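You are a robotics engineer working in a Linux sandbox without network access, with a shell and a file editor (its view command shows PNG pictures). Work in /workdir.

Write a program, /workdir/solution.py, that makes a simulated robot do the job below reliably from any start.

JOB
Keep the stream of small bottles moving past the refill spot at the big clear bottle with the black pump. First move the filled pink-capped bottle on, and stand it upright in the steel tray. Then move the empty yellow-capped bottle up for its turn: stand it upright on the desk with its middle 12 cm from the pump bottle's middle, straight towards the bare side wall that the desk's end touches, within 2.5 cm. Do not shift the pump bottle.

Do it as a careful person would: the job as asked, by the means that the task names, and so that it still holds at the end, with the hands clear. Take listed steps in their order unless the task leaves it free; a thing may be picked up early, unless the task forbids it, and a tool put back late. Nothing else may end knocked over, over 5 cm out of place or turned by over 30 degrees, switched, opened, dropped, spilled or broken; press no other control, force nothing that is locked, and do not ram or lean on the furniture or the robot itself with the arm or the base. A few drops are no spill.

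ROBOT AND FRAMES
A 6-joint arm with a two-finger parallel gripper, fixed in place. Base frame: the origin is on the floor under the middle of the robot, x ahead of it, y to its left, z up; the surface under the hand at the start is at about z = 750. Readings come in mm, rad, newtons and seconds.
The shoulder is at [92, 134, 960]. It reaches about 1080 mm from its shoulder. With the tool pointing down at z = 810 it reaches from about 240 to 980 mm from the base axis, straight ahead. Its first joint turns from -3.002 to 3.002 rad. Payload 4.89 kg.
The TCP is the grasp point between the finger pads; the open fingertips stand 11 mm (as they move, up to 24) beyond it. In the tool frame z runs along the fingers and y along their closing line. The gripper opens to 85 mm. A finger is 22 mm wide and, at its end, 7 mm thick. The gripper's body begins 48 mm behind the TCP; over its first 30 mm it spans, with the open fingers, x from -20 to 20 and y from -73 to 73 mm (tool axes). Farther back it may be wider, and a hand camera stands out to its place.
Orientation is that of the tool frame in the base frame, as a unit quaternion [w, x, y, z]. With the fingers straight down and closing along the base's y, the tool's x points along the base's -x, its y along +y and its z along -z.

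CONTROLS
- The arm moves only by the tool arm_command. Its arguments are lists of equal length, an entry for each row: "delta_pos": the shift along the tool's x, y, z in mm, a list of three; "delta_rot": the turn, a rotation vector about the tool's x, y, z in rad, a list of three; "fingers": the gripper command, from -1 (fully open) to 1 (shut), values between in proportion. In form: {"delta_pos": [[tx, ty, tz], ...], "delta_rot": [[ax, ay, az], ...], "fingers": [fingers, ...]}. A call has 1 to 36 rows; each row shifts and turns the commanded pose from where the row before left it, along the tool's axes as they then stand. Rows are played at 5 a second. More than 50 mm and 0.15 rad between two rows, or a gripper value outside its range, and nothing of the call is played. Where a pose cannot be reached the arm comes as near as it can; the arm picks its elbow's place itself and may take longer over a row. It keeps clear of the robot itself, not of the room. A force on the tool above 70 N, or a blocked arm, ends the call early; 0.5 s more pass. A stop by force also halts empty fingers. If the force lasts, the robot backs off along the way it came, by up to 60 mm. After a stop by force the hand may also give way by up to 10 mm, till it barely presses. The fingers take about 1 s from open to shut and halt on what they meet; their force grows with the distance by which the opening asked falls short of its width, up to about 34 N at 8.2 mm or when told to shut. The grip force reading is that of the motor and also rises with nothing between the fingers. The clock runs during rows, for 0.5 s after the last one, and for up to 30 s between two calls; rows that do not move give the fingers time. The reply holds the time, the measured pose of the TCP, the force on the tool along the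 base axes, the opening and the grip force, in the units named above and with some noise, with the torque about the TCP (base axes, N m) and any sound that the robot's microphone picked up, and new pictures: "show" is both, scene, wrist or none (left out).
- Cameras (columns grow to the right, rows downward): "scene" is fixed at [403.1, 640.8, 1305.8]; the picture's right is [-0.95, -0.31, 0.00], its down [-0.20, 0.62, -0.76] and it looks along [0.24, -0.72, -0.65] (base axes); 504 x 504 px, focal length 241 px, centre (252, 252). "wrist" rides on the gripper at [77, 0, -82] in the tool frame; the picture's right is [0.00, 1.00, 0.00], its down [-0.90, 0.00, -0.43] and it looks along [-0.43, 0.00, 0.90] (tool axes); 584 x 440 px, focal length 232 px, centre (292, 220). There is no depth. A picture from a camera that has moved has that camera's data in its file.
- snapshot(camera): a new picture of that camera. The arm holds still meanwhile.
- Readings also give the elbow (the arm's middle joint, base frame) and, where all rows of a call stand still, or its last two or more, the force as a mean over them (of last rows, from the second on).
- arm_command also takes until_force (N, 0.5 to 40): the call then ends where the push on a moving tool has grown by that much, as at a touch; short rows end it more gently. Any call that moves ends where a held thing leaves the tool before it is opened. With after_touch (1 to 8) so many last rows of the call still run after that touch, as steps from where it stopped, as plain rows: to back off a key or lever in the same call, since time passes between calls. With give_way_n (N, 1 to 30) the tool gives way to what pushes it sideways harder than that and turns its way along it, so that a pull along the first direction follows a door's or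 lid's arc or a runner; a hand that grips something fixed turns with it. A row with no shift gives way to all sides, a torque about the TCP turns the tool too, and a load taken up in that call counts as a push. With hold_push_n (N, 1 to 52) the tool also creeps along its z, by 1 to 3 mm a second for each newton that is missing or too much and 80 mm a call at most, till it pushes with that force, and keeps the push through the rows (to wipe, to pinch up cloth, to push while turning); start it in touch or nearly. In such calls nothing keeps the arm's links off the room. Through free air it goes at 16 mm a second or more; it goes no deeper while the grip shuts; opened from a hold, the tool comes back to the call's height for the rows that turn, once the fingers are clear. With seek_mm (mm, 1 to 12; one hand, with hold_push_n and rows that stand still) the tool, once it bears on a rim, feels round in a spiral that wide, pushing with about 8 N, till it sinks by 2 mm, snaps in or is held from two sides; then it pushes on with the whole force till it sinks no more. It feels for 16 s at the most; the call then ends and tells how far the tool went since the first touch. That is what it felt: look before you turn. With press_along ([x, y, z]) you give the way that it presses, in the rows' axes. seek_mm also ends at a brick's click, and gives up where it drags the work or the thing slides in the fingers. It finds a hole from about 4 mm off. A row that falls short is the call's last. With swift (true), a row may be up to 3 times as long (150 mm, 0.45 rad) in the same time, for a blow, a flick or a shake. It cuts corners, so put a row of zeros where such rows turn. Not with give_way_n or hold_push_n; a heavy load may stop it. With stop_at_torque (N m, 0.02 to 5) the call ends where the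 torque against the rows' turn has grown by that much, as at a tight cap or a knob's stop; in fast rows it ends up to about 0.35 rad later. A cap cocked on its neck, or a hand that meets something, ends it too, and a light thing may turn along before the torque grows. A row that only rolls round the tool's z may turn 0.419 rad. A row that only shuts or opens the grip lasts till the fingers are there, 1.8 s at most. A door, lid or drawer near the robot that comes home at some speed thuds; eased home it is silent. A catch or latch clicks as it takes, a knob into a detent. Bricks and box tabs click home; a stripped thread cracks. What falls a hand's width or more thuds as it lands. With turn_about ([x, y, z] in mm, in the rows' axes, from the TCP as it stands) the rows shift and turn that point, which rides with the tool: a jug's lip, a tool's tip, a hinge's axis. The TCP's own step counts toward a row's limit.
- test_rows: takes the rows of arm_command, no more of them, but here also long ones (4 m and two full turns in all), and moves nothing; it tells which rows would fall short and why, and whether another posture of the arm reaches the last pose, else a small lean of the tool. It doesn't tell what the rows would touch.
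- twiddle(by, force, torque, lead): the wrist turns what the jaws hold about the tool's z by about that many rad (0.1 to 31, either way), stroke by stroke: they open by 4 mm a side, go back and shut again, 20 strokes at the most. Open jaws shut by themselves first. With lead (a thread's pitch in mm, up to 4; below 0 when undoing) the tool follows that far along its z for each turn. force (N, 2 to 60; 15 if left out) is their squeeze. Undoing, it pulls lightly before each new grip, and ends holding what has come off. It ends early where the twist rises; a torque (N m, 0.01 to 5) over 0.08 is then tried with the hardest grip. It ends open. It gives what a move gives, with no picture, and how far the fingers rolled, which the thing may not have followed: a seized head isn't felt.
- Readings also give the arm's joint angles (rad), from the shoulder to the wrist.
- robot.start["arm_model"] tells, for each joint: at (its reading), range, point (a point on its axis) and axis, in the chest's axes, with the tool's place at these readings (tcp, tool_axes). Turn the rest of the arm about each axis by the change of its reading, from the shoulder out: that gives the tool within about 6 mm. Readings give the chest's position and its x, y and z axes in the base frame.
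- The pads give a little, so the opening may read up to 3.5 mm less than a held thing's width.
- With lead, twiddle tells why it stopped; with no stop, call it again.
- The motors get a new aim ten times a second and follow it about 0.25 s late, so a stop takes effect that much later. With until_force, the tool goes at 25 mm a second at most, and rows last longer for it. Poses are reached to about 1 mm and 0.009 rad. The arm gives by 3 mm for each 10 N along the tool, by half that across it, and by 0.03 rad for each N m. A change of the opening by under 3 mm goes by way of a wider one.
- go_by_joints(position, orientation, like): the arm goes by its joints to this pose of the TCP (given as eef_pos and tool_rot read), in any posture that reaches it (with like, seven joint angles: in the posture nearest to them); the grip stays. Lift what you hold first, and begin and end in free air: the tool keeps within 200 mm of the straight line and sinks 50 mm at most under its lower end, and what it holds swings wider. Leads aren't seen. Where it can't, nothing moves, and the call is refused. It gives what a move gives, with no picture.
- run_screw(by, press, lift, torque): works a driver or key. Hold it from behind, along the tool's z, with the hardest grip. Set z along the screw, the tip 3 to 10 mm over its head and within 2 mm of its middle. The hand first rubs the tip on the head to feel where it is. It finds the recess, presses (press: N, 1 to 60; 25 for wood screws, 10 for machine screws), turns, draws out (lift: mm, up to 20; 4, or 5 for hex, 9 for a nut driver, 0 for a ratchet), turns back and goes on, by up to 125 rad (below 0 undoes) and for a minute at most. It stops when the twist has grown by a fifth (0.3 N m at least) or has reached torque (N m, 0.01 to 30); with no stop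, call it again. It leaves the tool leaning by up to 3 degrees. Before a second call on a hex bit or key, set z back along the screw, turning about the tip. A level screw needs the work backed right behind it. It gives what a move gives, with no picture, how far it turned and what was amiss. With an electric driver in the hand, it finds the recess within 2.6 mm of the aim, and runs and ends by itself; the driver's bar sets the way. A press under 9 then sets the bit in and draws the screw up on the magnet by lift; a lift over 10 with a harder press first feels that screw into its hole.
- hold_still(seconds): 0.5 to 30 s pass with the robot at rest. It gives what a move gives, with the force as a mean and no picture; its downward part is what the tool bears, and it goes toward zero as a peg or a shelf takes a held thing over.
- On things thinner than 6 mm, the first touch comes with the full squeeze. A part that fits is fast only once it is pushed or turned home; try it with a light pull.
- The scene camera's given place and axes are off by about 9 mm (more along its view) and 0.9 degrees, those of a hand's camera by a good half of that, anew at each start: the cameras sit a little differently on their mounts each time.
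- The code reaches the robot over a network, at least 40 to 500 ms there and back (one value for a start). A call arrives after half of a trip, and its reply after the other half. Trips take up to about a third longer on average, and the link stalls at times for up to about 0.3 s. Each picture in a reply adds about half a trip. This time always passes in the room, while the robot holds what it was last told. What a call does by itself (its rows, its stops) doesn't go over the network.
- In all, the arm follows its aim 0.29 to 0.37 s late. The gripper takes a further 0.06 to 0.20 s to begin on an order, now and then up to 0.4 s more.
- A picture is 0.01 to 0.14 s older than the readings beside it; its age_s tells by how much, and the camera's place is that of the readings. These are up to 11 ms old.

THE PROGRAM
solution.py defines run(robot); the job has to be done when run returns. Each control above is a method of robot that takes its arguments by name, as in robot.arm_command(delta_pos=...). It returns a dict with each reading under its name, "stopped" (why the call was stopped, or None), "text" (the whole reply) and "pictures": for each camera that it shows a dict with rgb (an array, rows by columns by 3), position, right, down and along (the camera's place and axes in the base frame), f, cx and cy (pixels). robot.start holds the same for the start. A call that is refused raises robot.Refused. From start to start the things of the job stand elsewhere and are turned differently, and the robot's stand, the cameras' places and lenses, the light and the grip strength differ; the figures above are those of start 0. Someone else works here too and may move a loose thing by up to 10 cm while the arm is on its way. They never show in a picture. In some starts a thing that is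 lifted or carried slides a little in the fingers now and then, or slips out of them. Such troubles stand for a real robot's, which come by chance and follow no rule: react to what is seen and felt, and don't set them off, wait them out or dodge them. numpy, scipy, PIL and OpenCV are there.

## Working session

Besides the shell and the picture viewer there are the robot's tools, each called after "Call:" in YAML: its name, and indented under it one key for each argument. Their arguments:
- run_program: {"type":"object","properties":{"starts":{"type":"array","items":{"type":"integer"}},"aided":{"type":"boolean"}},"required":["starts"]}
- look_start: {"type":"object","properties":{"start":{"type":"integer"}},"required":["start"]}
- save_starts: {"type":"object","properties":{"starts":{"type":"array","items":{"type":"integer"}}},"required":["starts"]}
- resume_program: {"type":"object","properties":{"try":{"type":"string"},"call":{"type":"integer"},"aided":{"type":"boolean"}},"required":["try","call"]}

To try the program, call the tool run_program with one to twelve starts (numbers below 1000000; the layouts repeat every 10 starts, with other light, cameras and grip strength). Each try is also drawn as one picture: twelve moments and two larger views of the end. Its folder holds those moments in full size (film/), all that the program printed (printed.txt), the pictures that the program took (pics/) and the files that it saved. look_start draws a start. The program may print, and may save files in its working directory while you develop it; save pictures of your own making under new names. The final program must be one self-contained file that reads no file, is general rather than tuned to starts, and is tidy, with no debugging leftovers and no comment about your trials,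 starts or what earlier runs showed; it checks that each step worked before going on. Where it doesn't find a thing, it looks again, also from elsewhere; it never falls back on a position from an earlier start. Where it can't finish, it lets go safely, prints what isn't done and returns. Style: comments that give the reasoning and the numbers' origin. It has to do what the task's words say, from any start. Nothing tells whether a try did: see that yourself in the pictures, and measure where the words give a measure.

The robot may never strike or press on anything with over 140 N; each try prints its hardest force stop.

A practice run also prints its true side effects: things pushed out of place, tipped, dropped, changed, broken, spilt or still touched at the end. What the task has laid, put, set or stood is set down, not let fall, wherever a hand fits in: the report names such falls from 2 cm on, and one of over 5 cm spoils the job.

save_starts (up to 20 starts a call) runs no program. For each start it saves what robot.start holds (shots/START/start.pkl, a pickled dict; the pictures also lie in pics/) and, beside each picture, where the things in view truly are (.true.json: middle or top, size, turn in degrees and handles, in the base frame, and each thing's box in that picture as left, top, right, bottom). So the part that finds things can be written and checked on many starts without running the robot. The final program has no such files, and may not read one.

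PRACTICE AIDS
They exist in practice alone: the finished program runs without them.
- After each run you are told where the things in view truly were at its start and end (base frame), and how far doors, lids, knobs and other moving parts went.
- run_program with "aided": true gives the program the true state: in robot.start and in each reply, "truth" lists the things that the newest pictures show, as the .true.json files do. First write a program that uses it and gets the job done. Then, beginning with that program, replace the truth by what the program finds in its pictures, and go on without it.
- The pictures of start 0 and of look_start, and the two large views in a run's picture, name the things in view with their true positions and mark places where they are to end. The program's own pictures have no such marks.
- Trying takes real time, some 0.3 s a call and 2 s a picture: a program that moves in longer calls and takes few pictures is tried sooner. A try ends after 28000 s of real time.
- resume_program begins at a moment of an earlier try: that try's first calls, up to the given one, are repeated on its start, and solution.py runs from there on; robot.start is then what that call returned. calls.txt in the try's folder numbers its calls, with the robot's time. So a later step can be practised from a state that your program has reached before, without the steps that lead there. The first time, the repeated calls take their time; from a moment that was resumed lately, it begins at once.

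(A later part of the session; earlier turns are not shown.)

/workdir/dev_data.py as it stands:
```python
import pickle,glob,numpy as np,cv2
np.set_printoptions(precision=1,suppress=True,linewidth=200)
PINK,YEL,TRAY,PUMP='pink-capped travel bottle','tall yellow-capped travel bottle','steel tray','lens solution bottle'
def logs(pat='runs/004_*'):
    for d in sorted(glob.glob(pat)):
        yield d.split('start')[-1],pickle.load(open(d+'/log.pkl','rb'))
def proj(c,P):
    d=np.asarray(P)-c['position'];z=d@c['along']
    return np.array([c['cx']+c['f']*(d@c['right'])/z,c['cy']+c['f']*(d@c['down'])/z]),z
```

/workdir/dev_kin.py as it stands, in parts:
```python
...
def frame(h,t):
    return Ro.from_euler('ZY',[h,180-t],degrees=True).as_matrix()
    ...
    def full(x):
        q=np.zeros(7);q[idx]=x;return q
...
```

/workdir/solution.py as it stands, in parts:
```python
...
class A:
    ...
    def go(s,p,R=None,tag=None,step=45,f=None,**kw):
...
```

```bash
cd /workdir; sed -i 's/\bTRAY\b/TRAY_SIZE/g' percep.py; time python3 dev_t4.py
```

```text
1   pump [26. -8.] 0.23/0.00 pump [6. 0.] 0.21/0.02 near [-0.5 -0.5] 0.97/-0.03 label [21.5 21.5] 0.62/0.00
    tray [-8.  4.] 0 0.32 t3.5 via [-8. -4.] 0 0.40 back [0. 0.] -3 0.52 wall -90.0 y-558 0.15 t0.9 wall -89.5 y-548 0.15 t1.0
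10  pump [18.  1.] 0.41/0.02 pump [2. 1.] 0.41/0.02 near [-0.5 -0.5] 1.31/0.03 label [13.5 15.5] 0.93/0.09
    tray [12.  5.] 0 0.46 t4.7 via [-8. -4.] 0 0.38 back [0. 0.] 0 0.68 wall -90.0 y-542 0.13 t1.3 wall -89.5 y-550 0.14 t1.4
11  pump [-2.  0.] 0.26/0.02 pump [10. -4.] 0.26/0.02 near [ 1.5 -0.5] 1.01/-0.02 label [11.5 11.5] 0.99/0.09
    tray [-8.  0.] 0 0.38 t5.2 via [-8. -4.] 0 0.38 back [0. 0.] -3 0.54 wall -90.5 y-552 0.16 t1.4 wall -90.0 y-550 0.16 t1.3
12  pump [ 8. -2.] 0.52/0.02 pump [ 4. -2.] 0.59/0.02 near [-0.5 -0.5] 0.92/-0.01 label [21.5 21.5] 0.71/0.02
    tray [ 2. -6.] -6 0.34 t5.1 via [-8. -4.] 0 0.43 back [0. 0.] -3 0.48 wall -90.0 y-504 0.17 t1.3 wall -90.0 y-500 0.17 t1.4
17  pump [-6. 10.] 0.58/0.02 pump [-6.  2.] 0.51/0.02 near [-0.5 -0.5] 1.42/0.01 label [11.5  9.5] 0.91/0.15
    tray [-4.  6.] 0 0.63 t5.3 via [-8. -4.] 0 0.38 back [0. 0.] 0 0.66 wall -89.5 y-544 0.16 t1.4 wall -90.0 y-550 0.16 t1.4
2   pump [ 8. -6.] 0.42/0.01 pump [ 4. -2.] 0.91/0.01 near [-0.5 -0.5] 1.27/-0.00 label [19.5 19.5] 0.84/0.16
    tray [-6. -2.] 0 0.48 t5.1 via [-8. -4.] 0 0.44 back [ 0. -4.] 0 0.56 wall -91.5 y-522 0.10 t1.3 wall -90.0 y-500 0.17 t1.3
3   pump [ 4. -2.] 0.37/0.02 pump [ 0. -2.] 0.37/0.02 near [ 1.5 -0.5] 1.25/-0.03 label [11.5 15.5] 0.87/0.05
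    tray [-6. -6.] -6 0.35 t5.1 via [-8. -4.] 0 0.45 back [ 0. -4.] -3 0.57 wall -89.5 y-506 0.17 t1.3 wall -90.0 y-500 0.17 t1.4
4   pump [2. 3.] 0.79/0.01 pump [ 6. -1.] 0.86/0.01 near [-0.5 -0.5] 1.57/0.01 label [15.5 13.5] 1.06/0.02
    tray [-8.  7.] 0 0.64 t4.9 via [-8. -4.] 0 0.38 back [0. 0.] 0 0.71 wall -89.5 y-542 0.14 t1.5 wall -90.0 y-550 0.16 t1.3
5   pump [ 8. -2.] 0.33/0.02 pump [ 4. -2.] 0.30/0.02 near [ 1.5 -0.5] 1.13/-0.03 label [23.5 23.5] 0.51/0.21
    tray [-2. -2.] 0 0.41 t5.1 via [-8. -4.] 0 0.43 back [ 0. -4.] -3 0.58 wall -89.5 y-500 0.16 t1.4 wall -90.0 y-504 0.17 t1.4
6   pump [12. -1.] 0.51/0.02 pump [ 0. -1.] 0.54/0.02 near [ 1.5 -0.5] 1.19/-0.00 label [15.5 17.5] 0.74/0.08
    tray [ 6. -1.] 0 0.39 t4.9 via [-8. -4.] 0 0.39 back [-4. -4.] 0 0.50 wall -90.0 y-608 0.15 t1.4 wall -90.0 y-600 0.15 t1.4
8   pump [6. 2.] 0.62/0.01 pump [ 2. -2.] 0.67/0.01 near [ 1.5 -0.5] 1.22/-0.05 label [15.5 17.5] 0.66/0.03
    tray [ 4. -2.] 0 0.50 t5.1 via [-8. -4.] 0 0.43 back [0. 0.] -3 0.60 wall -90.0 y-504 0.17 t1.4 wall -90.0 y-502 0.17 t1.3
9   pump [-50.  14.] 0.09/0.09 pump [-6.  2.] 0.21/0.06 near [ 1.5 -0.5] 1.08/-0.01 label [11.5 13.5] 0.93/0.18
    tray [-20.  -2.] 0 0.57 t5.0 via [-8. -4.] 0 0.44 back [0. 0.] -3 0.55 wall -89.0 y-582 0.12 t1.4 wall -90.0 y-600 0.15 t1.4
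real	2m8.006s
user	2m2.501s
sys	0m1.471s
```

```bash
cd /workdir; cat > core.py <<'E'
"""Stand the pink-capped bottle in the steel tray, then the yellow-capped one beside the pump bottle.

Everything is found with the wrist camera. Lengths are in mm and angles in degrees, in the base frame.
A pose is [x, y, z, heading, tilt]: the TCP, the compass direction that the hand faces, and how far
the fingers lean that way from straight down. The closing line is thus always level, as it has to be
to grip a standing bottle.
"""
from dataclasses import dataclass

import cv2
import numpy as np
from scipy.optimize import least_squares
from scipy.spatial.transform import Rotation

# Given by the task.
DESK = 750.0
GOAL_DISTANCE = 120.0
FULL_OPENING = 85.0
CAMERA_IN_TOOL = np.array([77.0, 0.0, -82.0])

# Sizes of the things.
TRAY_SIZE = np.array([270.0, 170.0])  # over the rim; its flat floor is 30 smaller
TRAY_RIM, TRAY_FLOOR = 18.0, 3.0      # heights over the desk
PUMP_RADIUS, PUMP_HEIGHT = 45.0, 255.0  # a cylinder round the 82 x 43 bottle and its pump

REACH_LOW, REACH_HIGH = np.array([470.0, -700.0]), np.array([1130.0, 660.0])  # desk within reach
UP = np.array([0.0, 0.0, 1.0])
TRIES = 6  # per bottle: leaves room for a few slips and for things moved by someone else


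@dataclass
class Bottle:
    colour: str
    diameter: float
    height: float      # to the top of the lid
    cap_height: float  # to the middle of the cap, which is 23 wide and 26 tall
    lift: float        # how high its foot is carried: low, so that a slip is only a short fall
    cap: np.ndarray = None  # where the cap's middle was last seen

    @property
    def grip_height(self):
        # The palm is 48 behind the TCP: this puts the pads on the body and leaves the lid free.
        return self.height - 43

    @property
    def standing(self):
        return self.cap[2] > DESK + (self.cap_height + self.diameter / 2) / 2


class Retry(Exception):
    """A step did not work out; look again and start it over."""


class GiveUp(Exception):
    """The job cannot be finished."""


# ---------------------------------------------------------------- geometry

def unit(v):
    return v / np.linalg.norm(v, axis=-1, keepdims=True)


def level(heading):
    return np.array([np.cos(np.radians(heading)), np.sin(np.radians(heading)), 0.0])


def bearing(v):
    return np.degrees(np.arctan2(v[1], v[0]))


def apart(a, b):
    return np.linalg.norm(a[:2] - b[:2])


def tool_axes(heading, tilt):
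    return Rotation.from_euler("ZY", np.stack([heading, 180.0 - tilt], -1), degrees=True).as_matrix()


def pose_at(point, heading, tilt):
    return np.r_[point, heading, tilt].astype(float)


def shifted(pose, up=0.0, back=0.0):
    """The pose raised, and drawn back along the fingers."""
    return pose + np.r_[up * UP - back * tool_axes(*pose[3:])[:, 2], 0, 0]


def camera_pose(place, heading, tilt):
    return pose_at(place - tool_axes(heading, tilt) @ CAMERA_IN_TOOL, heading, tilt)


def steps(route, stride):
    """Poses along a route, at most `stride` mm and 7.5 degrees apart (a row may turn 8.6)."""
    poses = []
    for a, b in zip(route, route[1:]):
        count = max(np.linalg.norm(b[:3] - a[:3]) / stride, np.linalg.norm(b[3:] - a[3:]) / 7.5, 1)
        poses.extend(np.linspace(a, b, int(np.ceil(count)) + 1)[1:])
    return np.array(poses)


def grid(low, high, z, step):
    x, y = np.meshgrid(np.arange(low[0], high[0], step), np.arange(low[1], high[1], step), indexing="ij")
    return np.dstack([x, y, np.full(x.shape, z)])


# ---------------------------------------------------------------- seeing

class View:
    """A wrist picture, read at points in space.

    `mount` is the camera's unknown shift and turn on the hand. All views share that one array, so
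    each of them gains from a later calibration.
    """

    def __init__(self, picture, opening, mount):
        self.mount = mount
        self.given_place = np.array(picture["position"], float)
        self.given_axes = np.column_stack([picture[k] for k in ("right", "down", "along")])
        self.f = picture["f"]
        self.centre = np.array([picture["cx"], picture["cy"]]) - 0.5

        rgb = cv2.GaussianBlur(picture["rgb"].astype(np.float32) / 255, (0, 0), 0.7)
        red, green, blue = cv2.split(rgb)
        _, redness, yellowness = cv2.split(cv2.cvtColor(rgb, cv2.COLOR_RGB2Lab))
        # Layers are only ever compared between neighbouring spots, which cancels light and colour cast.
        layers = {
            "pink": redness - 0.2 * yellowness,    # both less what the orange-brown wood has of them
            "yellow": yellowness - 0.5 * redness,
            "dark": -np.log(rgb.max(axis=2) + 0.05),
            "white": np.log(rgb.min(axis=2) + 0.05),
            "wood": (red + green - 2 * blue) / (red + green + 2 * blue + 0.08),  # steel, wall: 0 or less
        }
        # The fingers fill the picture from row 252 on, but for a gap between or beside them.
        rows, columns = np.indices(red.shape)
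        aside = np.abs(columns - picture["cx"])
        gap = (aside < 50) & (rows < 330) if opening > 60 else (aside > 75) & (rows < 300)
        free = (rows < 252) | gap
        self.layers = {k: np.where(free, v, np.nan).astype(np.float32) for k, v in layers.items()}

    def camera(self, mount=None):
        mount = self.mount if mount is None else mount
        return (self.given_place + self.given_axes @ mount[:3],
                self.given_axes @ Rotation.from_rotvec(mount[3:]).as_matrix())

    def project(self, points, mount=None):
        place, axes = self.camera(mount)
        local = (points - place) @ axes
        return self.centre + self.f * local[..., :2] / np.maximum(local[..., 2:], 1.0)

    def ray(self, pixel):
        place, axes = self.camera()
        return place, unit(axes @ np.r_[(pixel - self.centre) / self.f, 1.0])

    def sample(self, layer, points):
        """The layer's values at a 2-D array of points; NaN where the picture does not show them."""
        return cv2.remap(self.layers[layer], self.project(points).astype(np.float32), None,
                         cv2.INTER_LINEAR, borderMode=cv2.BORDER_CONSTANT, borderValue=np.nan)

    def across(self, points):
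        """The level and the rising direction at right angles to the line of sight."""
        sight = unit(points - self.camera()[0])
        side = unit(np.cross(sight, UP))
        return side, np.cross(side, sight)


def mean_seen(values, least=1):
    """Mean over views, of those that show the spot; fewer than `least` of them weaken it."""
    values = np.array(values)
    return np.nansum(values, axis=0) / np.maximum(np.isfinite(values).sum(axis=0), least)


def peak(points, score):
    index = np.unravel_index(score.argmax(), score.shape)
    return points[index], score[index]


def find_cap(view, colour, points, least=12.0):
    """The pixel of the cap's middle, searched for on a grid of points, or None.

    A cap is a 23 mm spot of its colour with less of it all round, which wood grain, curtain and
    reflections are not. It stands out by 20 to 40 Lab units, they by under 10.
    """
    side, rise = view.across(points)

    def ring(width, height, count):
        return np.array([view.sample(colour, points + width * np.cos(a) * side + height * np.sin(a) * rise)
                         for a in np.arange(count) * 2 * np.pi / count])

    inner, outer = ring(6, 7, 6), np.sort(ring(18, 23, 12), axis=0)
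    contrast = (inner.mean(axis=0) + inner.min(axis=0)) / 2 - outer[-3:].mean(axis=0)
    point, score = peak(points, np.nan_to_num(contrast))
    if score < least:
        return None

    # The middle of its outline, in a patch seen square on; opening by 10 mm takes off the lid's hinge.
    side, rise = view.across(point)
    a, b = np.meshgrid(*[np.arange(-26, 26.1, 0.5)] * 2)
    points = point + a[..., None] * side + b[..., None] * rise
    patch, radius = view.sample(colour, points), np.hypot(a / 19, b / 23)
    own = np.nanmedian(patch[radius < 0.4])
    around = np.nanpercentile(patch[(radius > 0.95) & (radius < 1.15)], 75)
    outline = ((patch > around + 0.4 * (own - around)) & (radius < 1.1)).astype(np.uint8)
    outline = cv2.morphologyEx(outline, cv2.MORPH_CLOSE, np.ones((5, 5), np.uint8))
    outline = cv2.morphologyEx(outline, cv2.MORPH_OPEN, cv2.getStructuringElement(cv2.MORPH_ELLIPSE, (21, 21)))
    return view.project(points[outline > 0].mean(axis=0)) if outline.any() else None


def off_ray(point, view, pixel):
    place, direction = view.ray(pixel)
    return np.linalg.norm(np.cross(point - place, direction))


def triangulate(sightings):
    """The point nearest to the rays of (view, pixel) pairs, and the widest miss."""
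    rays = [view.ray(pixel) for view, pixel in sightings]
    across = [np.eye(3) - np.outer(direction, direction) for _, direction in rays]
    point = np.linalg.solve(sum(across), sum(m @ place for m, (place, _) in zip(across, rays)))
    return point, max(off_ray(point, *sighting) for sighting in sightings)


class Calibration:
    """Learns the camera's mount from standing caps, each seen from several sides at its known height."""

    SPREAD = np.array([4.0, 4.0, 6.0, 0.007, 0.007, 0.007])  # the mount's stated error, mm and rad

    def __init__(self):
        self.mount = np.zeros(6)
        self.caps = []

    def add(self, sightings, guess, z):
        """Takes in one more cap and returns its place."""
        self.caps.append((sightings, np.r_[guess[:2], z]))

        def misfit(unknowns):
            mount, places = unknowns[:6], unknowns[6:].reshape(-1, 3)
            errors = [mount / self.SPREAD]
            for place, (seen, start) in zip(places, self.caps):
                errors.append([(place[2] - start[2]) / 2.0])  # 2 mm: it may stand on the tray's floor
                errors.extend((view.project(place, mount) - pixel) / 0.6 for view, pixel in seen)
            return np.concatenate(errors)

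        first = np.concatenate([self.mount] + [start for _, start in self.caps])
        solved = least_squares(misfit, first, loss="soft_l1", x_scale="jac").x
        self.mount[:] = solved[:6]
        return solved[-3:]


def upright_contrast(view, layer, feet, side, inside, outside):
    """How well an upright, symmetric pattern fits at each foot point.

    `inside` and `outside` list (distance along `side`, height) spots where the layer is to be high and
    low. The worse half of each counts, so a part of the pattern alone does not pass.
    """
    def worse_half(spots, sign):
        spots = {(mirror * s, h) for s, h in spots for mirror in (-1, 1)}
        values = np.sort([sign * view.sample(layer, feet + s * side + h * UP) for s, h in spots], axis=0)
        return np.where(np.isnan(values[-1]), np.nan, values[:(len(spots) + 1) // 2].mean(axis=0))

    return worse_half(inside, 1) + worse_half(outside, -1)


def find_pump(views, feet):
    """The pump bottle's foot point and a score (log contrast), from the black pump on its axis.

    The pump's collar is 29 wide and 190 to 215 over the desk, with a thin stem over it and the head at 247.
    """
    black = [(7, 197), (7, 209), (0, 203), (0, 218), (0, 247)]
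    beside = [(23, 197), (23, 211), (19, 231), (0, 267), (0, 179)]
    scores = [upright_contrast(v, "dark", feet, v.across(feet)[0], black, beside) for v in views]
    return peak(feet, cv2.GaussianBlur(mean_seen(scores, least=2), (0, 0), 0.8))


def label_contrast(view, feet, facing):
    """The fit of the white label's lower end: 76 wide, from 55 over the desk, 21 before the axis."""
    paper = [(30, 74), (15, 74), (0, 61), (0, 74)]
    beside = [(48, 74), (25, 48), (12, 48)]
    return np.nan_to_num(upright_contrast(view, "white", feet + 21 * level(facing), level(facing + 90),
                                          paper, beside))


def find_tray(views, low, high, yaws, step):
    """The tray's middle, its yaw and a score (0 to 1): the rectangle with wood outside and none inside.

    What the steel mirrors changes from view to view, but it is never the wood's colour. Glare on the
    desk isn't either, but that moves with the view and has no four straight sides.
    """
    pad = int(176 / step)  # half the tray's diagonal and a band's width
    points = grid(low - pad * step, high + pad * step, DESK + TRAY_RIM, step)
    maps = np.array([np.clip(view.sample("wood", points) / 0.2, 0, 1) for view in views])
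    wood, seen = np.nansum(maps, axis=0), np.isfinite(maps).sum(axis=0).astype(np.float32)
    offsets = grid([-pad * step] * 2, [(pad + 0.5) * step] * 2, 0.0, step)
    inner = np.s_[pad:-pad, pad:-pad]

    def share_of_wood(band):
        kernel = (band / band.sum()).astype(np.float32)
        cover = cv2.filter2D(seen, -1, kernel)[inner]
        return cv2.filter2D(wood, -1, kernel)[inner] / np.where(cover > 0.25, cover, np.nan)

    fits = []
    for yaw in yaws:
        local = offsets @ level(yaw), offsets @ level(yaw + 90)
        sides = []
        for axis in (0, 1):
            straight = np.abs(local[1 - axis]) < TRAY_SIZE[1 - axis] / 2 - 20  # the corners are round
            for sign in (-1, 1):
                beyond = sign * local[axis] - TRAY_SIZE[axis] / 2
                sides.append(share_of_wood(straight & (np.abs(beyond - 8) <= 8))
                             - share_of_wood(straight & (np.abs(beyond + 8) <= 8)))
        # Averaging roots favours four fair sides over one strong edge.
        middle, score = peak(points[inner], np.sqrt(np.maximum(np.nan_to_num(sides), 0)).mean(axis=0) ** 2)
        fits.append((middle, yaw, score))
    return max(fits, key=lambda fit: fit[2])


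def find_wall(views):
    """The side wall's direction, its distance from the base and a score.

    It is the long straight line on the robot's right where the wood ends and the blue-grey wall begins.
    """
    outward, along = np.meshgrid(np.arange(250, 900, 2.0), np.arange(-230, 231, 8.0), indexing="ij")
    fits = []
    for heading in np.arange(-120, -60, 0.5):
        normal = level(heading)
        points = [850, 0, DESK] + outward[..., None] * normal + along[..., None] * level(heading + 90)
        wood = np.array([view.sample("wood", points) for view in views])
        drop = mean_seen(np.clip(wood[:, :-4] - wood[:, 4:], -0.2, 0.2) / 0.2).mean(axis=1)
        point, score = peak(points[2:-2, 0], drop)
        fits.append((normal, normal @ point, score))
    return max(fits, key=lambda fit: fit[2])


# ---------------------------------------------------------------- keeping clear

def arm_balls(poses, opening):
    """Balls that cover hand and arm at each pose: middles, radii, and by how much each pose is out of reach.

    The hand's sizes are those of the task's text, the links' those of robot.start["arm_model"].
    """
    finger = opening / 2 + 4
    hand = [(0, sign * y, z, r) for sign in (-1, 1)
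            for y, z, r in ((finger, 8, 11), (finger + 2, -14, 12), (finger + 10, -36, 14), (54, -62, 20))]
    hand += [(0, 0, -88, 40), (0, 0, -135, 42), (0, 0, -190, 45), (0, 0, -242, 60),
             (*CAMERA_IN_TOOL, 22), (52, 0, -108, 20)]
    hand = np.array(hand, float)
    axes = tool_axes(poses[:, 3], poses[:, 4])
    middles = poses[:, None, :3] + hand[:, :3] @ axes.transpose(0, 2, 1)

    # The last two joints' axes meet 242 behind the TCP and 148 left of the plane that the arm swings in.
    wrist = poses[:, :3] - 242 * axes[:, :, 2]
    swing = np.arctan2(wrist[:, 1], wrist[:, 0]) - np.arcsin(148 / np.maximum(np.hypot(*wrist.T[:2]), 148))
    ahead = np.column_stack([np.cos(swing), np.sin(swing), np.zeros(len(swing))])
    left = np.cross(UP, ahead)
    second_joint = wrist - 100 * unit(np.cross(axes[:, :, 2], left))
    first_joint = second_joint - 127 * left
    shoulder = 92 * ahead + 21 * left + 960 * UP
    span = np.linalg.norm(first_joint - shoulder, axis=1)
    # Upper arm and forearm add up to 817; folded closer than 200 the hand gets in the arm's way.
    excess = np.maximum(np.maximum(span - 808, 200 - span), 0)
    middles = np.concatenate([middles, second_joint[:, None], first_joint[:, None]], axis=1)
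    return middles, np.r_[hand[:, 3], 55, 62], excess


class Room:
    """What is known to stand about, and what it costs to come near it."""

    BLOCKED = 1e5

    def __init__(self, bottles):
        self.bottles = bottles
        self.wall_normal = self.wall_distance = None
        self.pump = self.label_facing = None
        self.tray = self.tray_yaw = None

    def in_tray(self, points):
        """How far inside the tray's outline points are (negative: outside)."""
        local = (points - self.tray) @ np.column_stack([level(self.tray_yaw), level(self.tray_yaw + 90)])
        return (TRAY_SIZE / 2 - np.abs(local)).min(axis=-1)

    def floor_under(self, point):
        return DESK + (TRAY_FLOOR if self.in_tray(point) > 0 else 0)

    def distance_to_things(self, points, ignore=None):
        posts = [(b.cap, 18, b.cap[2] + 15) if b.standing else (b.cap, b.height, DESK + b.diameter)
                 for b in self.bottles if b.cap is not None and b is not ignore]
        if self.pump is not None:
            posts.append((self.pump, PUMP_RADIUS, DESK + PUMP_HEIGHT))
        distance = np.full(points.shape[:-1], np.inf)
        for middle, radius, top in posts:
            beside = np.linalg.norm(points[..., :2] - middle[:2], axis=-1) - radius
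            above = points[..., 2] - top
            distance = np.minimum(distance, np.where(above > 0, np.hypot(np.maximum(beside, 0), above), beside))
        if self.wall_normal is not None:
            distance = np.minimum(distance, self.wall_distance - points @ self.wall_normal)
        return distance

    def cost(self, route, opening=FULL_OPENING, ignore=None, held=False):
        """Grows as the arm comes within 35 mm of anything on the route; BLOCKED or more if it cannot pass.

        `ignore` is the bottle being worked on, and `held` says that it hangs from the hand.
        """
        poses = steps(route, 25) if len(route) > 1 else np.array(route)
        middles, radii, excess = arm_balls(poses, opening)
        gap = self.distance_to_things(middles, ignore) - radii
        # Heights are known better than places, so half the margin will do over desk and tray.
        ground = np.full(gap.shape, DESK)
        if self.tray is not None:
            inside = self.in_tray(middles)
            ground += np.where(inside > 15 + radii, TRAY_FLOOR, np.where(inside > -radii, TRAY_RIM, 0))
        gap = np.minimum(gap, 2 * (middles[..., 2] - radii - ground))
        if held:
            foot = poses[:, None, :3] - (ignore.grip_height - ignore.diameter / 2) * UP
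            gap = np.hstack([gap, self.distance_to_things(foot, ignore) - ignore.diameter / 2])
        costs = (np.maximum(35 - gap, 0) ** 2).sum(axis=1)
        costs += self.BLOCKED * (np.maximum(-gap.min(axis=1), 0) + excess)
        return costs.max() + costs.mean()


def cheapest(options, what):
    """The plan of the cheapest (cost, plan) pair."""
    cost, plan = min(options, key=lambda option: option[0])
    if cost >= Room.BLOCKED:
        raise Retry(f"no clear way to {what}")
    return plan


# ---------------------------------------------------------------- moving

class Arm:
    def __init__(self, robot, mount):
        self.robot, self.mount = robot, mount
        self.reply = robot.start
        self.heading = 0.0    # as last commanded: the reading cannot tell +190 from -170
        self.fingers = -1.0

    @property
    def axes(self):
        w, x, y, z = self.reply["tool_rot"]
        return Rotation.from_quat([x, y, z, w]).as_matrix()

    @property
    def pose(self):
        axes = self.axes
        heading = self.heading + (bearing(axes[:, 1]) - 90 - self.heading + 180) % 360 - 180
        tilt = np.degrees(np.arctan2(axes[:, 2] @ level(heading), -axes[2, 2]))
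        return pose_at(self.reply["eef_pos"], heading, tilt)

    @property
    def width(self):
        return self.reply["width"]

    def move(self, route, stride=40, **options):
        """Follows the route at `stride` mm a row. Returns False if the robot stopped on the way."""
        poses = steps([self.pose] + list(route), stride)
        for first in range(0, len(poses), 35):  # a call takes 36 rows; the last one lets the arm settle
            place, axes = self.pose[:3], self.axes
            shifts, turns = [], []
            for pose in poses[first:first + 35]:
                new_axes = tool_axes(*pose[3:])
                shifts.append((axes.T @ (pose[:3] - place)).tolist())
                turns.append(Rotation.from_matrix(axes.T @ new_axes).as_rotvec().tolist())
                place, axes, self.heading = pose[:3], new_axes, pose[3]
            self.reply = self.robot.arm_command(
                delta_pos=shifts + [[0, 0, 0]], delta_rot=turns + [[0, 0, 0]],
                fingers=[self.fingers] * (len(shifts) + 1), **options)
            if self.reply["stopped"] or np.linalg.norm(self.pose[:3] - place) > 15:
                return False
        return True

    def open_to(self, opening):
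        self.fingers = float(1 - 2 * min(opening, FULL_OPENING) / FULL_OPENING)
        self.reply = self.robot.arm_command(delta_pos=[[0, 0, 0]], delta_rot=[[0, 0, 0]], fingers=[self.fingers])

    def look(self):
        self.reply = self.robot.snapshot(camera="wrist")
        return View(self.reply["pictures"]["wrist"], self.width, self.mount)


# ---------------------------------------------------------------- the job

class Job:
    # Camera place, heading and tilt for overviews: high over the desk's front, where the whole work area,
    # pump included, lies clear of the fingers. The later sets are for what the first one misses.
    OVERVIEWS = [
        [(420, 300, 1200, -20, 38), (400, 0, 1200, 0, 38), (430, -220, 1200, -10, 32)],
        [(540, -220, 1180, 15, 38), (520, 60, 1170, -15, 40), (540, 330, 1180, -5, 38)],
        [(470, 200, 1180, 20, 15), (450, -150, 1180, -35, 15), (620, -100, 1250, -10, 25)],
    ]

    def __init__(self, robot):
        # The pink bottle has to clear the tray's rim, and either one a slide in the fingers of 15 or so.
        self.pink = Bottle("pink", diameter=28, height=90, cap_height=76, lift=38)
        self.yellow = Bottle("yellow", diameter=35, height=103, cap_height=89, lift=25)
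        self.room = Room([self.pink, self.yellow])
        self.calibration = Calibration()
        self.arm = Arm(robot, self.calibration.mount)

    # ------------------------------------------------------------ getting about and looking

    def travel(self, goal):
        """Takes the empty hand to a pose: straight, or round or over what is in the way."""
        start = self.arm.pose
        routes = [[goal]]
        for z in (max(start[2], goal[2]), DESK + 200, DESK + PUMP_HEIGHT + 80):
            high = [shifted(pose, up=max(z - pose[2], 0)) for pose in (start, goal)]
            drawn_in = (high[0] + high[1]) / 2 * [0.8, 0.8, 1, 1, 1]
            routes += [high + [goal], [drawn_in, goal], [shifted(start, back=80), high[1], goal]]
        # A detour has to buy clearance: 1 mm of way counts as much as 1 mm inside the margin.
        _, route = min(((self.room.cost([start] + r) + 40 * len(steps([start] + r, 40)), r) for r in routes),
                       key=lambda option: option[0])
        if not self.arm.move(route):
            raise Retry(f"the arm was stopped on its way ({self.arm.reply['stopped']})")

    def look_from(self, pose):
        self.travel(pose)
        return self.arm.look()

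    def look_twice(self, target, stands, spread):
        """Two views of a point, from headings `spread` apart and with room for the arm.

        `stands` lists (distance, slant of the line of sight from the vertical), the best first. The hand
        is tilted 18 less than that line, which keeps the point out of the fingers' part of the picture.
        """
        def options(turn):
            heading = bearing(target) + turn
            for rank, (distance, slant) in enumerate(stands):
                place = target - distance * tool_axes(heading, slant)[:, 2]
                pose = camera_pose(place, heading, slant - 18)
                hidden = self.room.pump is not None and apart(target, self.room.pump) > PUMP_RADIUS and any(
                    apart(p, self.room.pump) < PUMP_RADIUS + 15 and p[2] < DESK + PUMP_HEIGHT
                    for p in np.linspace(target, place, 12))
                yield self.room.cost([pose]) + 100 * rank + 2000 * hidden + 0.05 * turn ** 2, pose

        best = {turn: min(options(turn), key=lambda option: option[0]) for turn in range(-100, 101, 10)}
        poses = cheapest([(best[t][0] + best[t + spread][0], [best[t][1], best[t + spread][1]])
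                          for t in best if t + spread in best], "look closely")
        poses.sort(key=lambda pose: np.linalg.norm(pose - self.arm.pose))
        return [self.look_from(pose) for pose in poses]

    def fix_cap(self, bottle, views, points):
        """Places the cap from two or more views of it. Returns False if they do not agree."""
        sightings = [(view, find_cap(view, bottle.colour, points)) for view in views]
        sightings = [(view, pixel) for view, pixel in sightings if pixel is not None]
        if not sightings:
            return False
        if len(sightings) > 1:
            point, miss = triangulate(sightings)
            # 12 mm is what the mount's error can make; more means that it was moved between the views.
            if miss < 12 and DESK - 25 < point[2] < DESK + bottle.cap_height + 35:
                bottle.cap = point
                if bottle.standing:
                    bottle.cap = self.calibration.add(sightings, point, DESK + bottle.cap_height)
                return True
        # The newest view alone still tells where to look next.
        view, pixel = sightings[-1]
        place, direction = view.ray(pixel)
        bottle.cap = place + direction * (DESK + bottle.cap_height - place[2]) / direction[2]
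        return False

    def survey(self, wanted):
        """Finds the wanted bottle, the tray, the pump bottle and the wall, from ever other places."""
        room = self.room
        wanted.cap = None
        views = []
        for overview in self.OVERVIEWS:
            new = [self.look_from(camera_pose(np.array(o[:3]), *o[3:])) for o in overview]
            views += new
            for bottle in room.bottles:
                self.fix_cap(bottle, new, grid(REACH_LOW, REACH_HIGH, DESK + bottle.cap_height, 5))

            normal, distance, score = find_wall(views)
            if score > 0.3:
                room.wall_normal, room.wall_distance = normal, distance
            pump, score = find_pump(new, grid(REACH_LOW, REACH_HIGH, DESK, 4))
            if score > 0.15:
                room.pump = pump
            tray, yaw, score = find_tray(views, REACH_LOW, REACH_HIGH, range(-90, 90, 6), 8)
            if score > 0.2:
                room.tray, room.tray_yaw = tray, yaw

            found = {"the side wall": room.wall_normal, "the pump bottle": room.pump, "the tray": room.tray,
                     f"the {wanted.colour} cap": wanted.cap}
            missing = [name for name, place in found.items() if place is None]
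            if not missing:
                return
        raise GiveUp("could not find " + " or ".join(missing))

    def locate(self, bottle):
        """Measures the bottle's place from close by, where its cap is well lit. Returns the views."""
        for attempt in range(5):
            if bottle.cap is None or attempt in (2, 4):
                self.survey(bottle)
            stands = [(230, 25), (260, 36), (340, 30), (380, 40)][attempt % 2:]
            views = self.look_twice(bottle.cap, stands, spread=80)
            # The search covers a move by someone else (100) and the roll after a fall.
            if self.fix_cap(bottle, views, grid(bottle.cap - 200, bottle.cap + 200, DESK + 65, 2.5)):
                return views
        raise GiveUp(f"could not make out where the {bottle.colour}-capped bottle is")

    def update_tray(self, views):
        """Fits the tray again near its last place. Returns False if the views do not show it."""
        room = self.room
        tray, yaw, score = find_tray(views, room.tray - 130, room.tray + 130, room.tray_yaw + np.arange(-30, 31, 3), 4)
        if score > 0.15:
            room.tray, room.tray_yaw = tray, yaw
        return score > 0.15

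    def measure_tray(self):
        for _ in range(2):
            if self.update_tray(self.look_twice(self.room.tray, [(400, 35), (450, 45)], spread=40)):
                return
            self.survey(self.pink)
        raise GiveUp("lost sight of the tray")

    def measure_pump(self):
        room = self.room
        for _ in range(3):
            views = self.look_twice(room.pump + 225 * UP, [(300, 68), (360, 64)], spread=50)
            pump, score = find_pump(views, grid(room.pump - 150, room.pump + 150, DESK, 2))
            if score > 0.4:
                room.pump = pump
                # The label is all that the camera can see of this bottle while the hand carries another.
                score, facing = max((sum(label_contrast(v, pump[None, None], facing).item() for v in views), facing)
                                    for facing in range(110, 251, 4))
                room.label_facing = facing if score > 0.5 else None
                return
            self.survey(self.yellow)
        raise GiveUp("lost sight of the pump bottle")

    def pump_stayed(self):
        room = self.room
        if room.label_facing is None:
            return True
        feet = grid(room.pump - 130, room.pump + 130, DESK, 3)
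        foot, score = peak(feet, cv2.GaussianBlur(label_contrast(self.arm.look(), feet, room.label_facing), (0, 0), 1))
        print('label', foot - room.pump, score, room.label_facing)
        return score > 0.15 and apart(foot, room.pump) < 25

    # ------------------------------------------------------------ handling

    def plan_transfer(self, bottle, spot):
        """The poses at which to grip the bottle and to put it on the spot.

        Both share a tilt, so the bottle stays upright. About 40 degrees gives the reach that the far
        part of the desk needs, and keeps the hand's body back from wall and pump bottle.
        """
        room = self.room

        def best(point, tilt, opening):
            poses = [(turn, pose_at([*point[:2], room.floor_under(point) + bottle.grip_height],
                                    bearing(point) + turn, tilt)) for turn in range(-80, 81, 5)]
            return min(((room.cost([shifted(pose, up=40, back=70), pose], opening, bottle) + 0.1 * turn ** 2, pose)
                        for turn, pose in poses), key=lambda option: option[0])

        options = []
        for tilt in (40, 33, 48):
            pick_cost, pick = best(bottle.cap, tilt, bottle.diameter + 38)
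            put_cost, put = best(spot, tilt, bottle.diameter + 22)
            options.append((pick_cost + put_cost + 100 * abs(tilt - 40), (pick, put)))
        return cheapest(options, f"move the {bottle.colour}-capped bottle")

    def holds(self, bottle):
        return -4.5 < self.arm.width - bottle.diameter < 2.5  # the pads give by up to 3.5

    def pick_up(self, bottle, pose, check):
        arm = self.arm
        self.travel(shifted(pose, up=40, back=70))
        arm.open_to(bottle.diameter + 38)
        if check:
            # A last look, as it may have been moved. The hand shades the cap here: take a fainter spot.
            view = arm.look()
            pixel = find_cap(view, bottle.colour, grid(bottle.cap - 40, bottle.cap + 40, bottle.cap[2], 2), least=6)
            print('pre', None if pixel is None else off_ray(bottle.cap, view, pixel))
            if pixel is None or off_ray(bottle.cap, view, pixel) > 8:
                raise Retry("the cap is not where it was")
        if not arm.move([shifted(pose, back=45), pose], stride=20):
            self.let_go(bottle)
            raise Retry("the hand met something on its way to the bottle")
        arm.open_to(0)
        if not self.holds(bottle):
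            self.let_go(bottle)
            raise Retry("the fingers did not close on the bottle's body")

    def carry(self, bottle, route):
        """Moves the held bottle, gently. If it slips, leaves it on the desk there to be picked up anew."""
        arm = self.arm
        if arm.move(route, stride=20) and self.holds(bottle):
            return
        print('slip', arm.reply['text'])
        if arm.width > 10:
            self.set_down(bottle)
        else:
            # Rise before opening: the bottle may be standing right beside the fingers.
            bottle.cap = np.r_[arm.pose[:2], DESK + bottle.cap_height]
            arm.move([shifted(arm.pose, up=90)], stride=20)
        raise Retry("the bottle slipped, or was stopped on its way")

    def carry_to(self, bottle, goal):
        """Carries the bottle level to a pose, round what is in the way, or else over it."""
        start = self.arm.pose
        routes = [(0, [goal]), (20000, [shifted(start, up=100), shifted(goal, up=100), goal])]
        # Detours keep as far from the desk's front edge as the ends do, so a slip never ends on the floor.
        inward = np.cross(UP, self.room.wall_normal)
        sideways = level(bearing(goal - start) + 90)
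        for offset in (-200, -130, -70, 70, 130, 200):
            middle = (start + goal) / 2 + np.r_[offset * sideways, 0, 0]
            if middle[:3] @ inward > min(start[:3] @ inward, goal[:3] @ inward):
                routes.append((3 * abs(offset), [middle, goal]))
        try:
            route = cheapest([(extra + self.room.cost([start] + r, bottle.diameter, bottle, held=True), r)
                              for extra, r in routes], "carry the bottle")
        except Retry:
            self.set_down(bottle)
            raise
        self.carry(bottle, route)

    def set_down(self, bottle):
        """Lowers the bottle until it bears on what is under it, wherever it has slid to, and lets go."""
        arm = self.arm
        expected = self.room.floor_under(arm.pose[:3]) + bottle.grip_height
        for _ in range(4):
            before = arm.pose
            arm.move([shifted(before, up=expected - 12 - before[2])], stride=4, until_force=3)
            # A touch well over the expected height counts only if a second try gets no lower.
            if arm.pose[2] < expected + 4 or before[2] - arm.pose[2] < 2:
                break
        print('down', arm.pose[2] - expected, arm.width)
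        bottle.cap = np.r_[arm.pose[:2], DESK + bottle.cap_height]
        self.let_go(bottle)

    def let_go(self, bottle):
        # Opened only part of the way and drawn back along the fingers, the hand stays slim.
        arm = self.arm
        arm.open_to(max(bottle.diameter + 22, arm.width))
        arm.move([shifted(arm.pose, back=90)], stride=20)

    # ------------------------------------------------------------ the two steps

    def tray_spot(self):
        return self.room.tray

    def pump_spot(self):
        return self.room.pump + GOAL_DISTANCE * self.room.wall_normal

    def pink_is_placed(self):
        self.measure_tray()
        return self.room.in_tray(self.pink.cap) > 15 + self.pink.diameter / 2 + 3  # wholly on the flat floor

    def yellow_is_placed(self):
        self.measure_pump()
        return apart(self.yellow.cap, self.pump_spot()) < 12  # half of what is allowed

    def bring_pink(self, put):
        """From over the tray's middle, checks that the tray is still there, and follows it if not."""
        for _ in range(3):
            self.carry_to(self.pink, shifted(put, up=self.pink.lift - TRAY_FLOOR))
            seen = self.update_tray([self.arm.look()])
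            print('over tray', seen, self.room.tray[:2] - put[:2], self.room.tray_yaw)
            if self.room.in_tray(put[:3]) > 55:
                return
            put = np.r_[self.room.tray[:2], put[2:]]

    def bring_yellow(self, put):
        """Stops short of the spot to check that the pump bottle is still there, then goes straight in."""
        over = shifted(put, up=self.yellow.lift)
        self.carry_to(self.yellow, over - np.r_[130 * level(put[3]), 0, 0])
        if not self.pump_stayed():
            self.set_down(self.yellow)
            raise Retry("the pump bottle is not where it was")
        self.carry(self.yellow, [over])

    def place(self, bottle, spot, is_placed, bring):
        """Works on a bottle until it is seen standing at its spot."""
        for attempt in range(TRIES + 1):
            try:
                self.arm.open_to(FULL_OPENING)
                self.locate(bottle)
                print('located', bottle.colour, bottle.cap, self.calibration.mount)
                if not bottle.standing:
                    raise GiveUp("lying")
                if is_placed():
                    return
                print('spot', spot())
                pick, put = self.plan_transfer(bottle, spot())
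                print('plan', pick, put)
                self.pick_up(bottle, pick, True)
                self.carry(bottle, [shifted(pick, up=bottle.lift)])
                bring(put)
                self.set_down(bottle)
            except Retry as reason:
                print(f"{bottle.colour}-capped bottle: {reason}")
        raise GiveUp(f"the {bottle.colour}-capped bottle is not in place after {TRIES} tries")

    def work(self):
        self.survey(self.pink)
        self.place(self.pink, self.tray_spot, self.pink_is_placed, self.bring_pink)
        self.place(self.yellow, self.pump_spot, self.yellow_is_placed, self.bring_yellow)


def run(robot):
    job = Job(robot)
    try:
        job.work()
        print("done")
    except (GiveUp, Retry) as reason:
        print("not done:", reason)
E
cat > dev_wrap.py <<'E'


# ---- development logging
import builtins as _b, pickle as _p, traceback as _tb
np.set_printoptions(precision=1, suppress=True, linewidth=200)
_run = run
_txt = []
_now = [0]
def print(*a):
    s = ' '.join(str(x) for x in a)
    _txt.append('[%d] %s' % (_now[0], s))
    if s.startswith(('pink-', 'yellow-', 'not', 'Not', 'DEV')): _b.print(s[:200])
class _Proxy:
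    def __init__(s, r): s.r = r; s.start = r.start; s.Refused = r.Refused; s.log = []
    def __getattr__(s, k):
        f = getattr(s.r, k)
        def g(**kw):
            rep = f(**kw); _now[0] += 1
            s.log.append(dict(call=k, kw=kw, rep={a: b for a, b in rep.items()}))
            return rep
        return g
def run(robot):
    px = _Proxy(robot)
    try: _run(px)
    except Exception: _b.print(_tb.format_exc()[-900:])
    finally:
        _p.dump(px.log, open('calls.pkl', 'wb')); open('dev.txt', 'w').write('\n'.join(_txt) + '\n')
E
cat core.py dev_wrap.py > solution.py; python3 -c "import solution"
cat > dev_t5.py <<'E'
from dev_data import *
import core,time
from core import *
import dev_kin
for p,h,t in [((958,-390,812),10,40),((600,-497,812),-70,40),((1040,-390,812),10,40)]:
    m,r,ex=arm_balls(np.array([[*p,h,t]],float),60);print(m[0,-1],m[0,-2],ex)
for n,L in logs():
    T=np.array(L[3]['truth'][PUMP]['centre']);TT=np.array(L[12]['truth'][TRAY]['centre'])
    class R: start=None
    job=Job(R)
    V=lambda idx:[View(L[i]['pics']['wrist'],L[i]['width'],job.calibration.mount) for i in idx]
    t=time.time();new=V((1,2,3));s='%-3s'%n
    for b,nm in((job.pink,PINK),(job.yellow,YEL)):
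        ok=job.fix_cap(b,new,grid(REACH_LOW,REACH_HIGH,DESK+b.cap_height,5));s+=' %d%s'%(ok,(b.cap-L[3]['truth'][nm]['centre'])[:2])
    nn,d,sc=find_wall(new);s+=' wall %.1f %.0f %.2f'%(bearing(nn),(d-850*nn[0])/nn[1],sc)
    p,sc=find_pump(new,grid(REACH_LOW,REACH_HIGH,DESK,4));s+=' pump %s %.2f'%((p-T)[:2],sc)
    p,yaw,sc=find_tray(new,REACH_LOW,REACH_HIGH,range(-90,90,6),8);s+=' tray %s %d %.2f t%.1f'%((p-TT)[:2],yaw,sc,time.time()-t)
    for b,nm,idx in((job.pink,PINK,(4,5)),(job.yellow,YEL,(15,16))):
        ok=job.fix_cap(b,V(idx),grid(b.cap-200,b.cap+200,DESK+65,2.5));s+=' %d%s'%(ok,(b.cap-L[3]['truth'][nm]['centre'])[:2])
    p,sc=find_pump(V((13,14)),grid(T-150.5,T+150,DESK,2));s+=' pump %s %.2f'%((p-T)[:2],sc)
    p,yaw,sc=find_tray(V((10,)),TT-130,TT+130,range(-30,31,3),4);s+=' over %s %d %.2f'%((p-TT)[:2],yaw,sc)
    print(s)
E
python3 dev_t5.py
```

```text
[ 659.3 -466.8  947.6] [ 735.4 -365.1  947.6] [0.]
[ 400.4 -382.3  936.6] [ 491.5 -293.9  936.6] [0.]
[ 745.  -474.8  945.6] [ 815.8 -369.3  945.6] [0.]
1   1[-1.7 -1.4] 1[-1.  -1.1] wall -89.5 -548 0.72 pump [ 4. -4.] 0.44 tray [-6. -8.] -6 0.38 t3.9 1[-1.2  0. ] 1[-0.9  0.1] pump [ 5.5 -0.5] 1.18 over [ 2. -2.] -3 0.43
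10  1[6.9 5. ] 1[5.1 2.6] wall -89.5 -546 0.68 pump [8. 1.] 0.86 tray [6. 5.] -6 0.52 t4.4 1[-0.4  0.3] 1[-0.5  0.1] pump [-4.5  1.5] 1.62 over [ 2. -2.] -3 0.33
11  1[-6.3  1.1] 1[-3.9  1.9] wall -90.0 -550 0.80 pump [0. 0.] 0.42 tray [-6.  0.] -6 0.40 t4.4 1[-1.3  0.5] 1[-0.5  0.2] pump [ 1.5 -0.5] 1.08 over [ 6. -2.] 0 0.43
12  1[ 0.7 -0.2] 1[2.8 2.2] wall -90.0 -496 0.83 pump [2. 2.] 0.92 tray [4. 2.] -6 0.33 t4.6 1[-0.9  0.1] 1[-0.8  0.4] pump [ 1.5 -0.5] 1.05 over [2. 2.] 0 0.42
17  1[0.4 4.5] 1[1.5 4.1] wall -89.5 -546 0.77 pump [0. 2.] 0.59 tray [-6. -2.] 0 0.54 t4.5 1[-1.1  0.4] 1[-0.6  0.2] pump [-0.5 -2.5] 1.57 over [ 2. -2.] 0 0.36
2   1[-3.8 -1.9] 1[-1.6  3.4] wall -90.0 -500 0.85 pump [-2.  2.] 1.30 tray [-4.  2.] -6 0.45 t4.5 1[-1.   0.8] 1[-0.9  1.3] pump [-4.5 -0.5] 1.34 over [ 2. -2.] -3 0.41
3   1[-0.8 -2.9] 1[ 2.  -2.4] wall -89.5 -502 0.83 pump [-2. -2.] 0.63 tray [ -4. -10.] -6 0.37 t4.4 1[ 0.  -0.3] 1[0.2 0.1] pump [ 7.5 -2.5] 1.47 over [6. 2.] 0 0.40
4   1[1.1 3.9] 1[1.9 1.2] wall -89.5 -548 0.78 pump [4. 3.] 1.26 tray [-2.  3.] -6 0.60 t4.5 1[-0.4  0.7] 1[-0.3  0.5] pump [-2.5 -0.5] 1.66 over [ 2. -2.] -3 0.33
5   1[-0.8  0.4] 1[ 1.6 -1.5] wall -89.5 -502 0.83 pump [ 6. -2.] 0.78 tray [ -4. -10.] -6 0.35 t4.5 1[-0.1 -0.1] 1[0.3 0.1] pump [ 5.5 -0.5] 1.16 over [ 2. -2.] 0 0.38
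6   1[ 1.  -0.9] 1[2.8 2.3] wall -89.5 -596 0.74 pump [-2.  3.] 0.78 tray [ 4. -1.] -6 0.40 t4.8 1[-0.7 -0.2] 1[-0.9  0.5] pump [ 3.5 -2.5] 1.44 over [ 2. -2.] -6 0.38
8   1[3.6 0.2] 1[ 3.3 -1.5] wall -90.5 -504 0.84 pump [ 0. -2.] 0.86 tray [ 6. -2.] -6 0.47 t4.5 1[-0.1  1. ] 1[0.2 0.5] pump [ 5.5 -0.5] 1.30 over [ 6. -2.] 0 0.41
9   1[-4.2  4.1] 1[-1.4  1.3] wall -89.5 -598 0.73 pump [ 84. 626.] 0.27 tray [-6. -6.] -6 0.48 t4.6 1[-1.1  0.3] 1[-0.7  0.4] pump [ 3.5 -0.5] 1.29 over [ 2. -2.] 0 0.34
```

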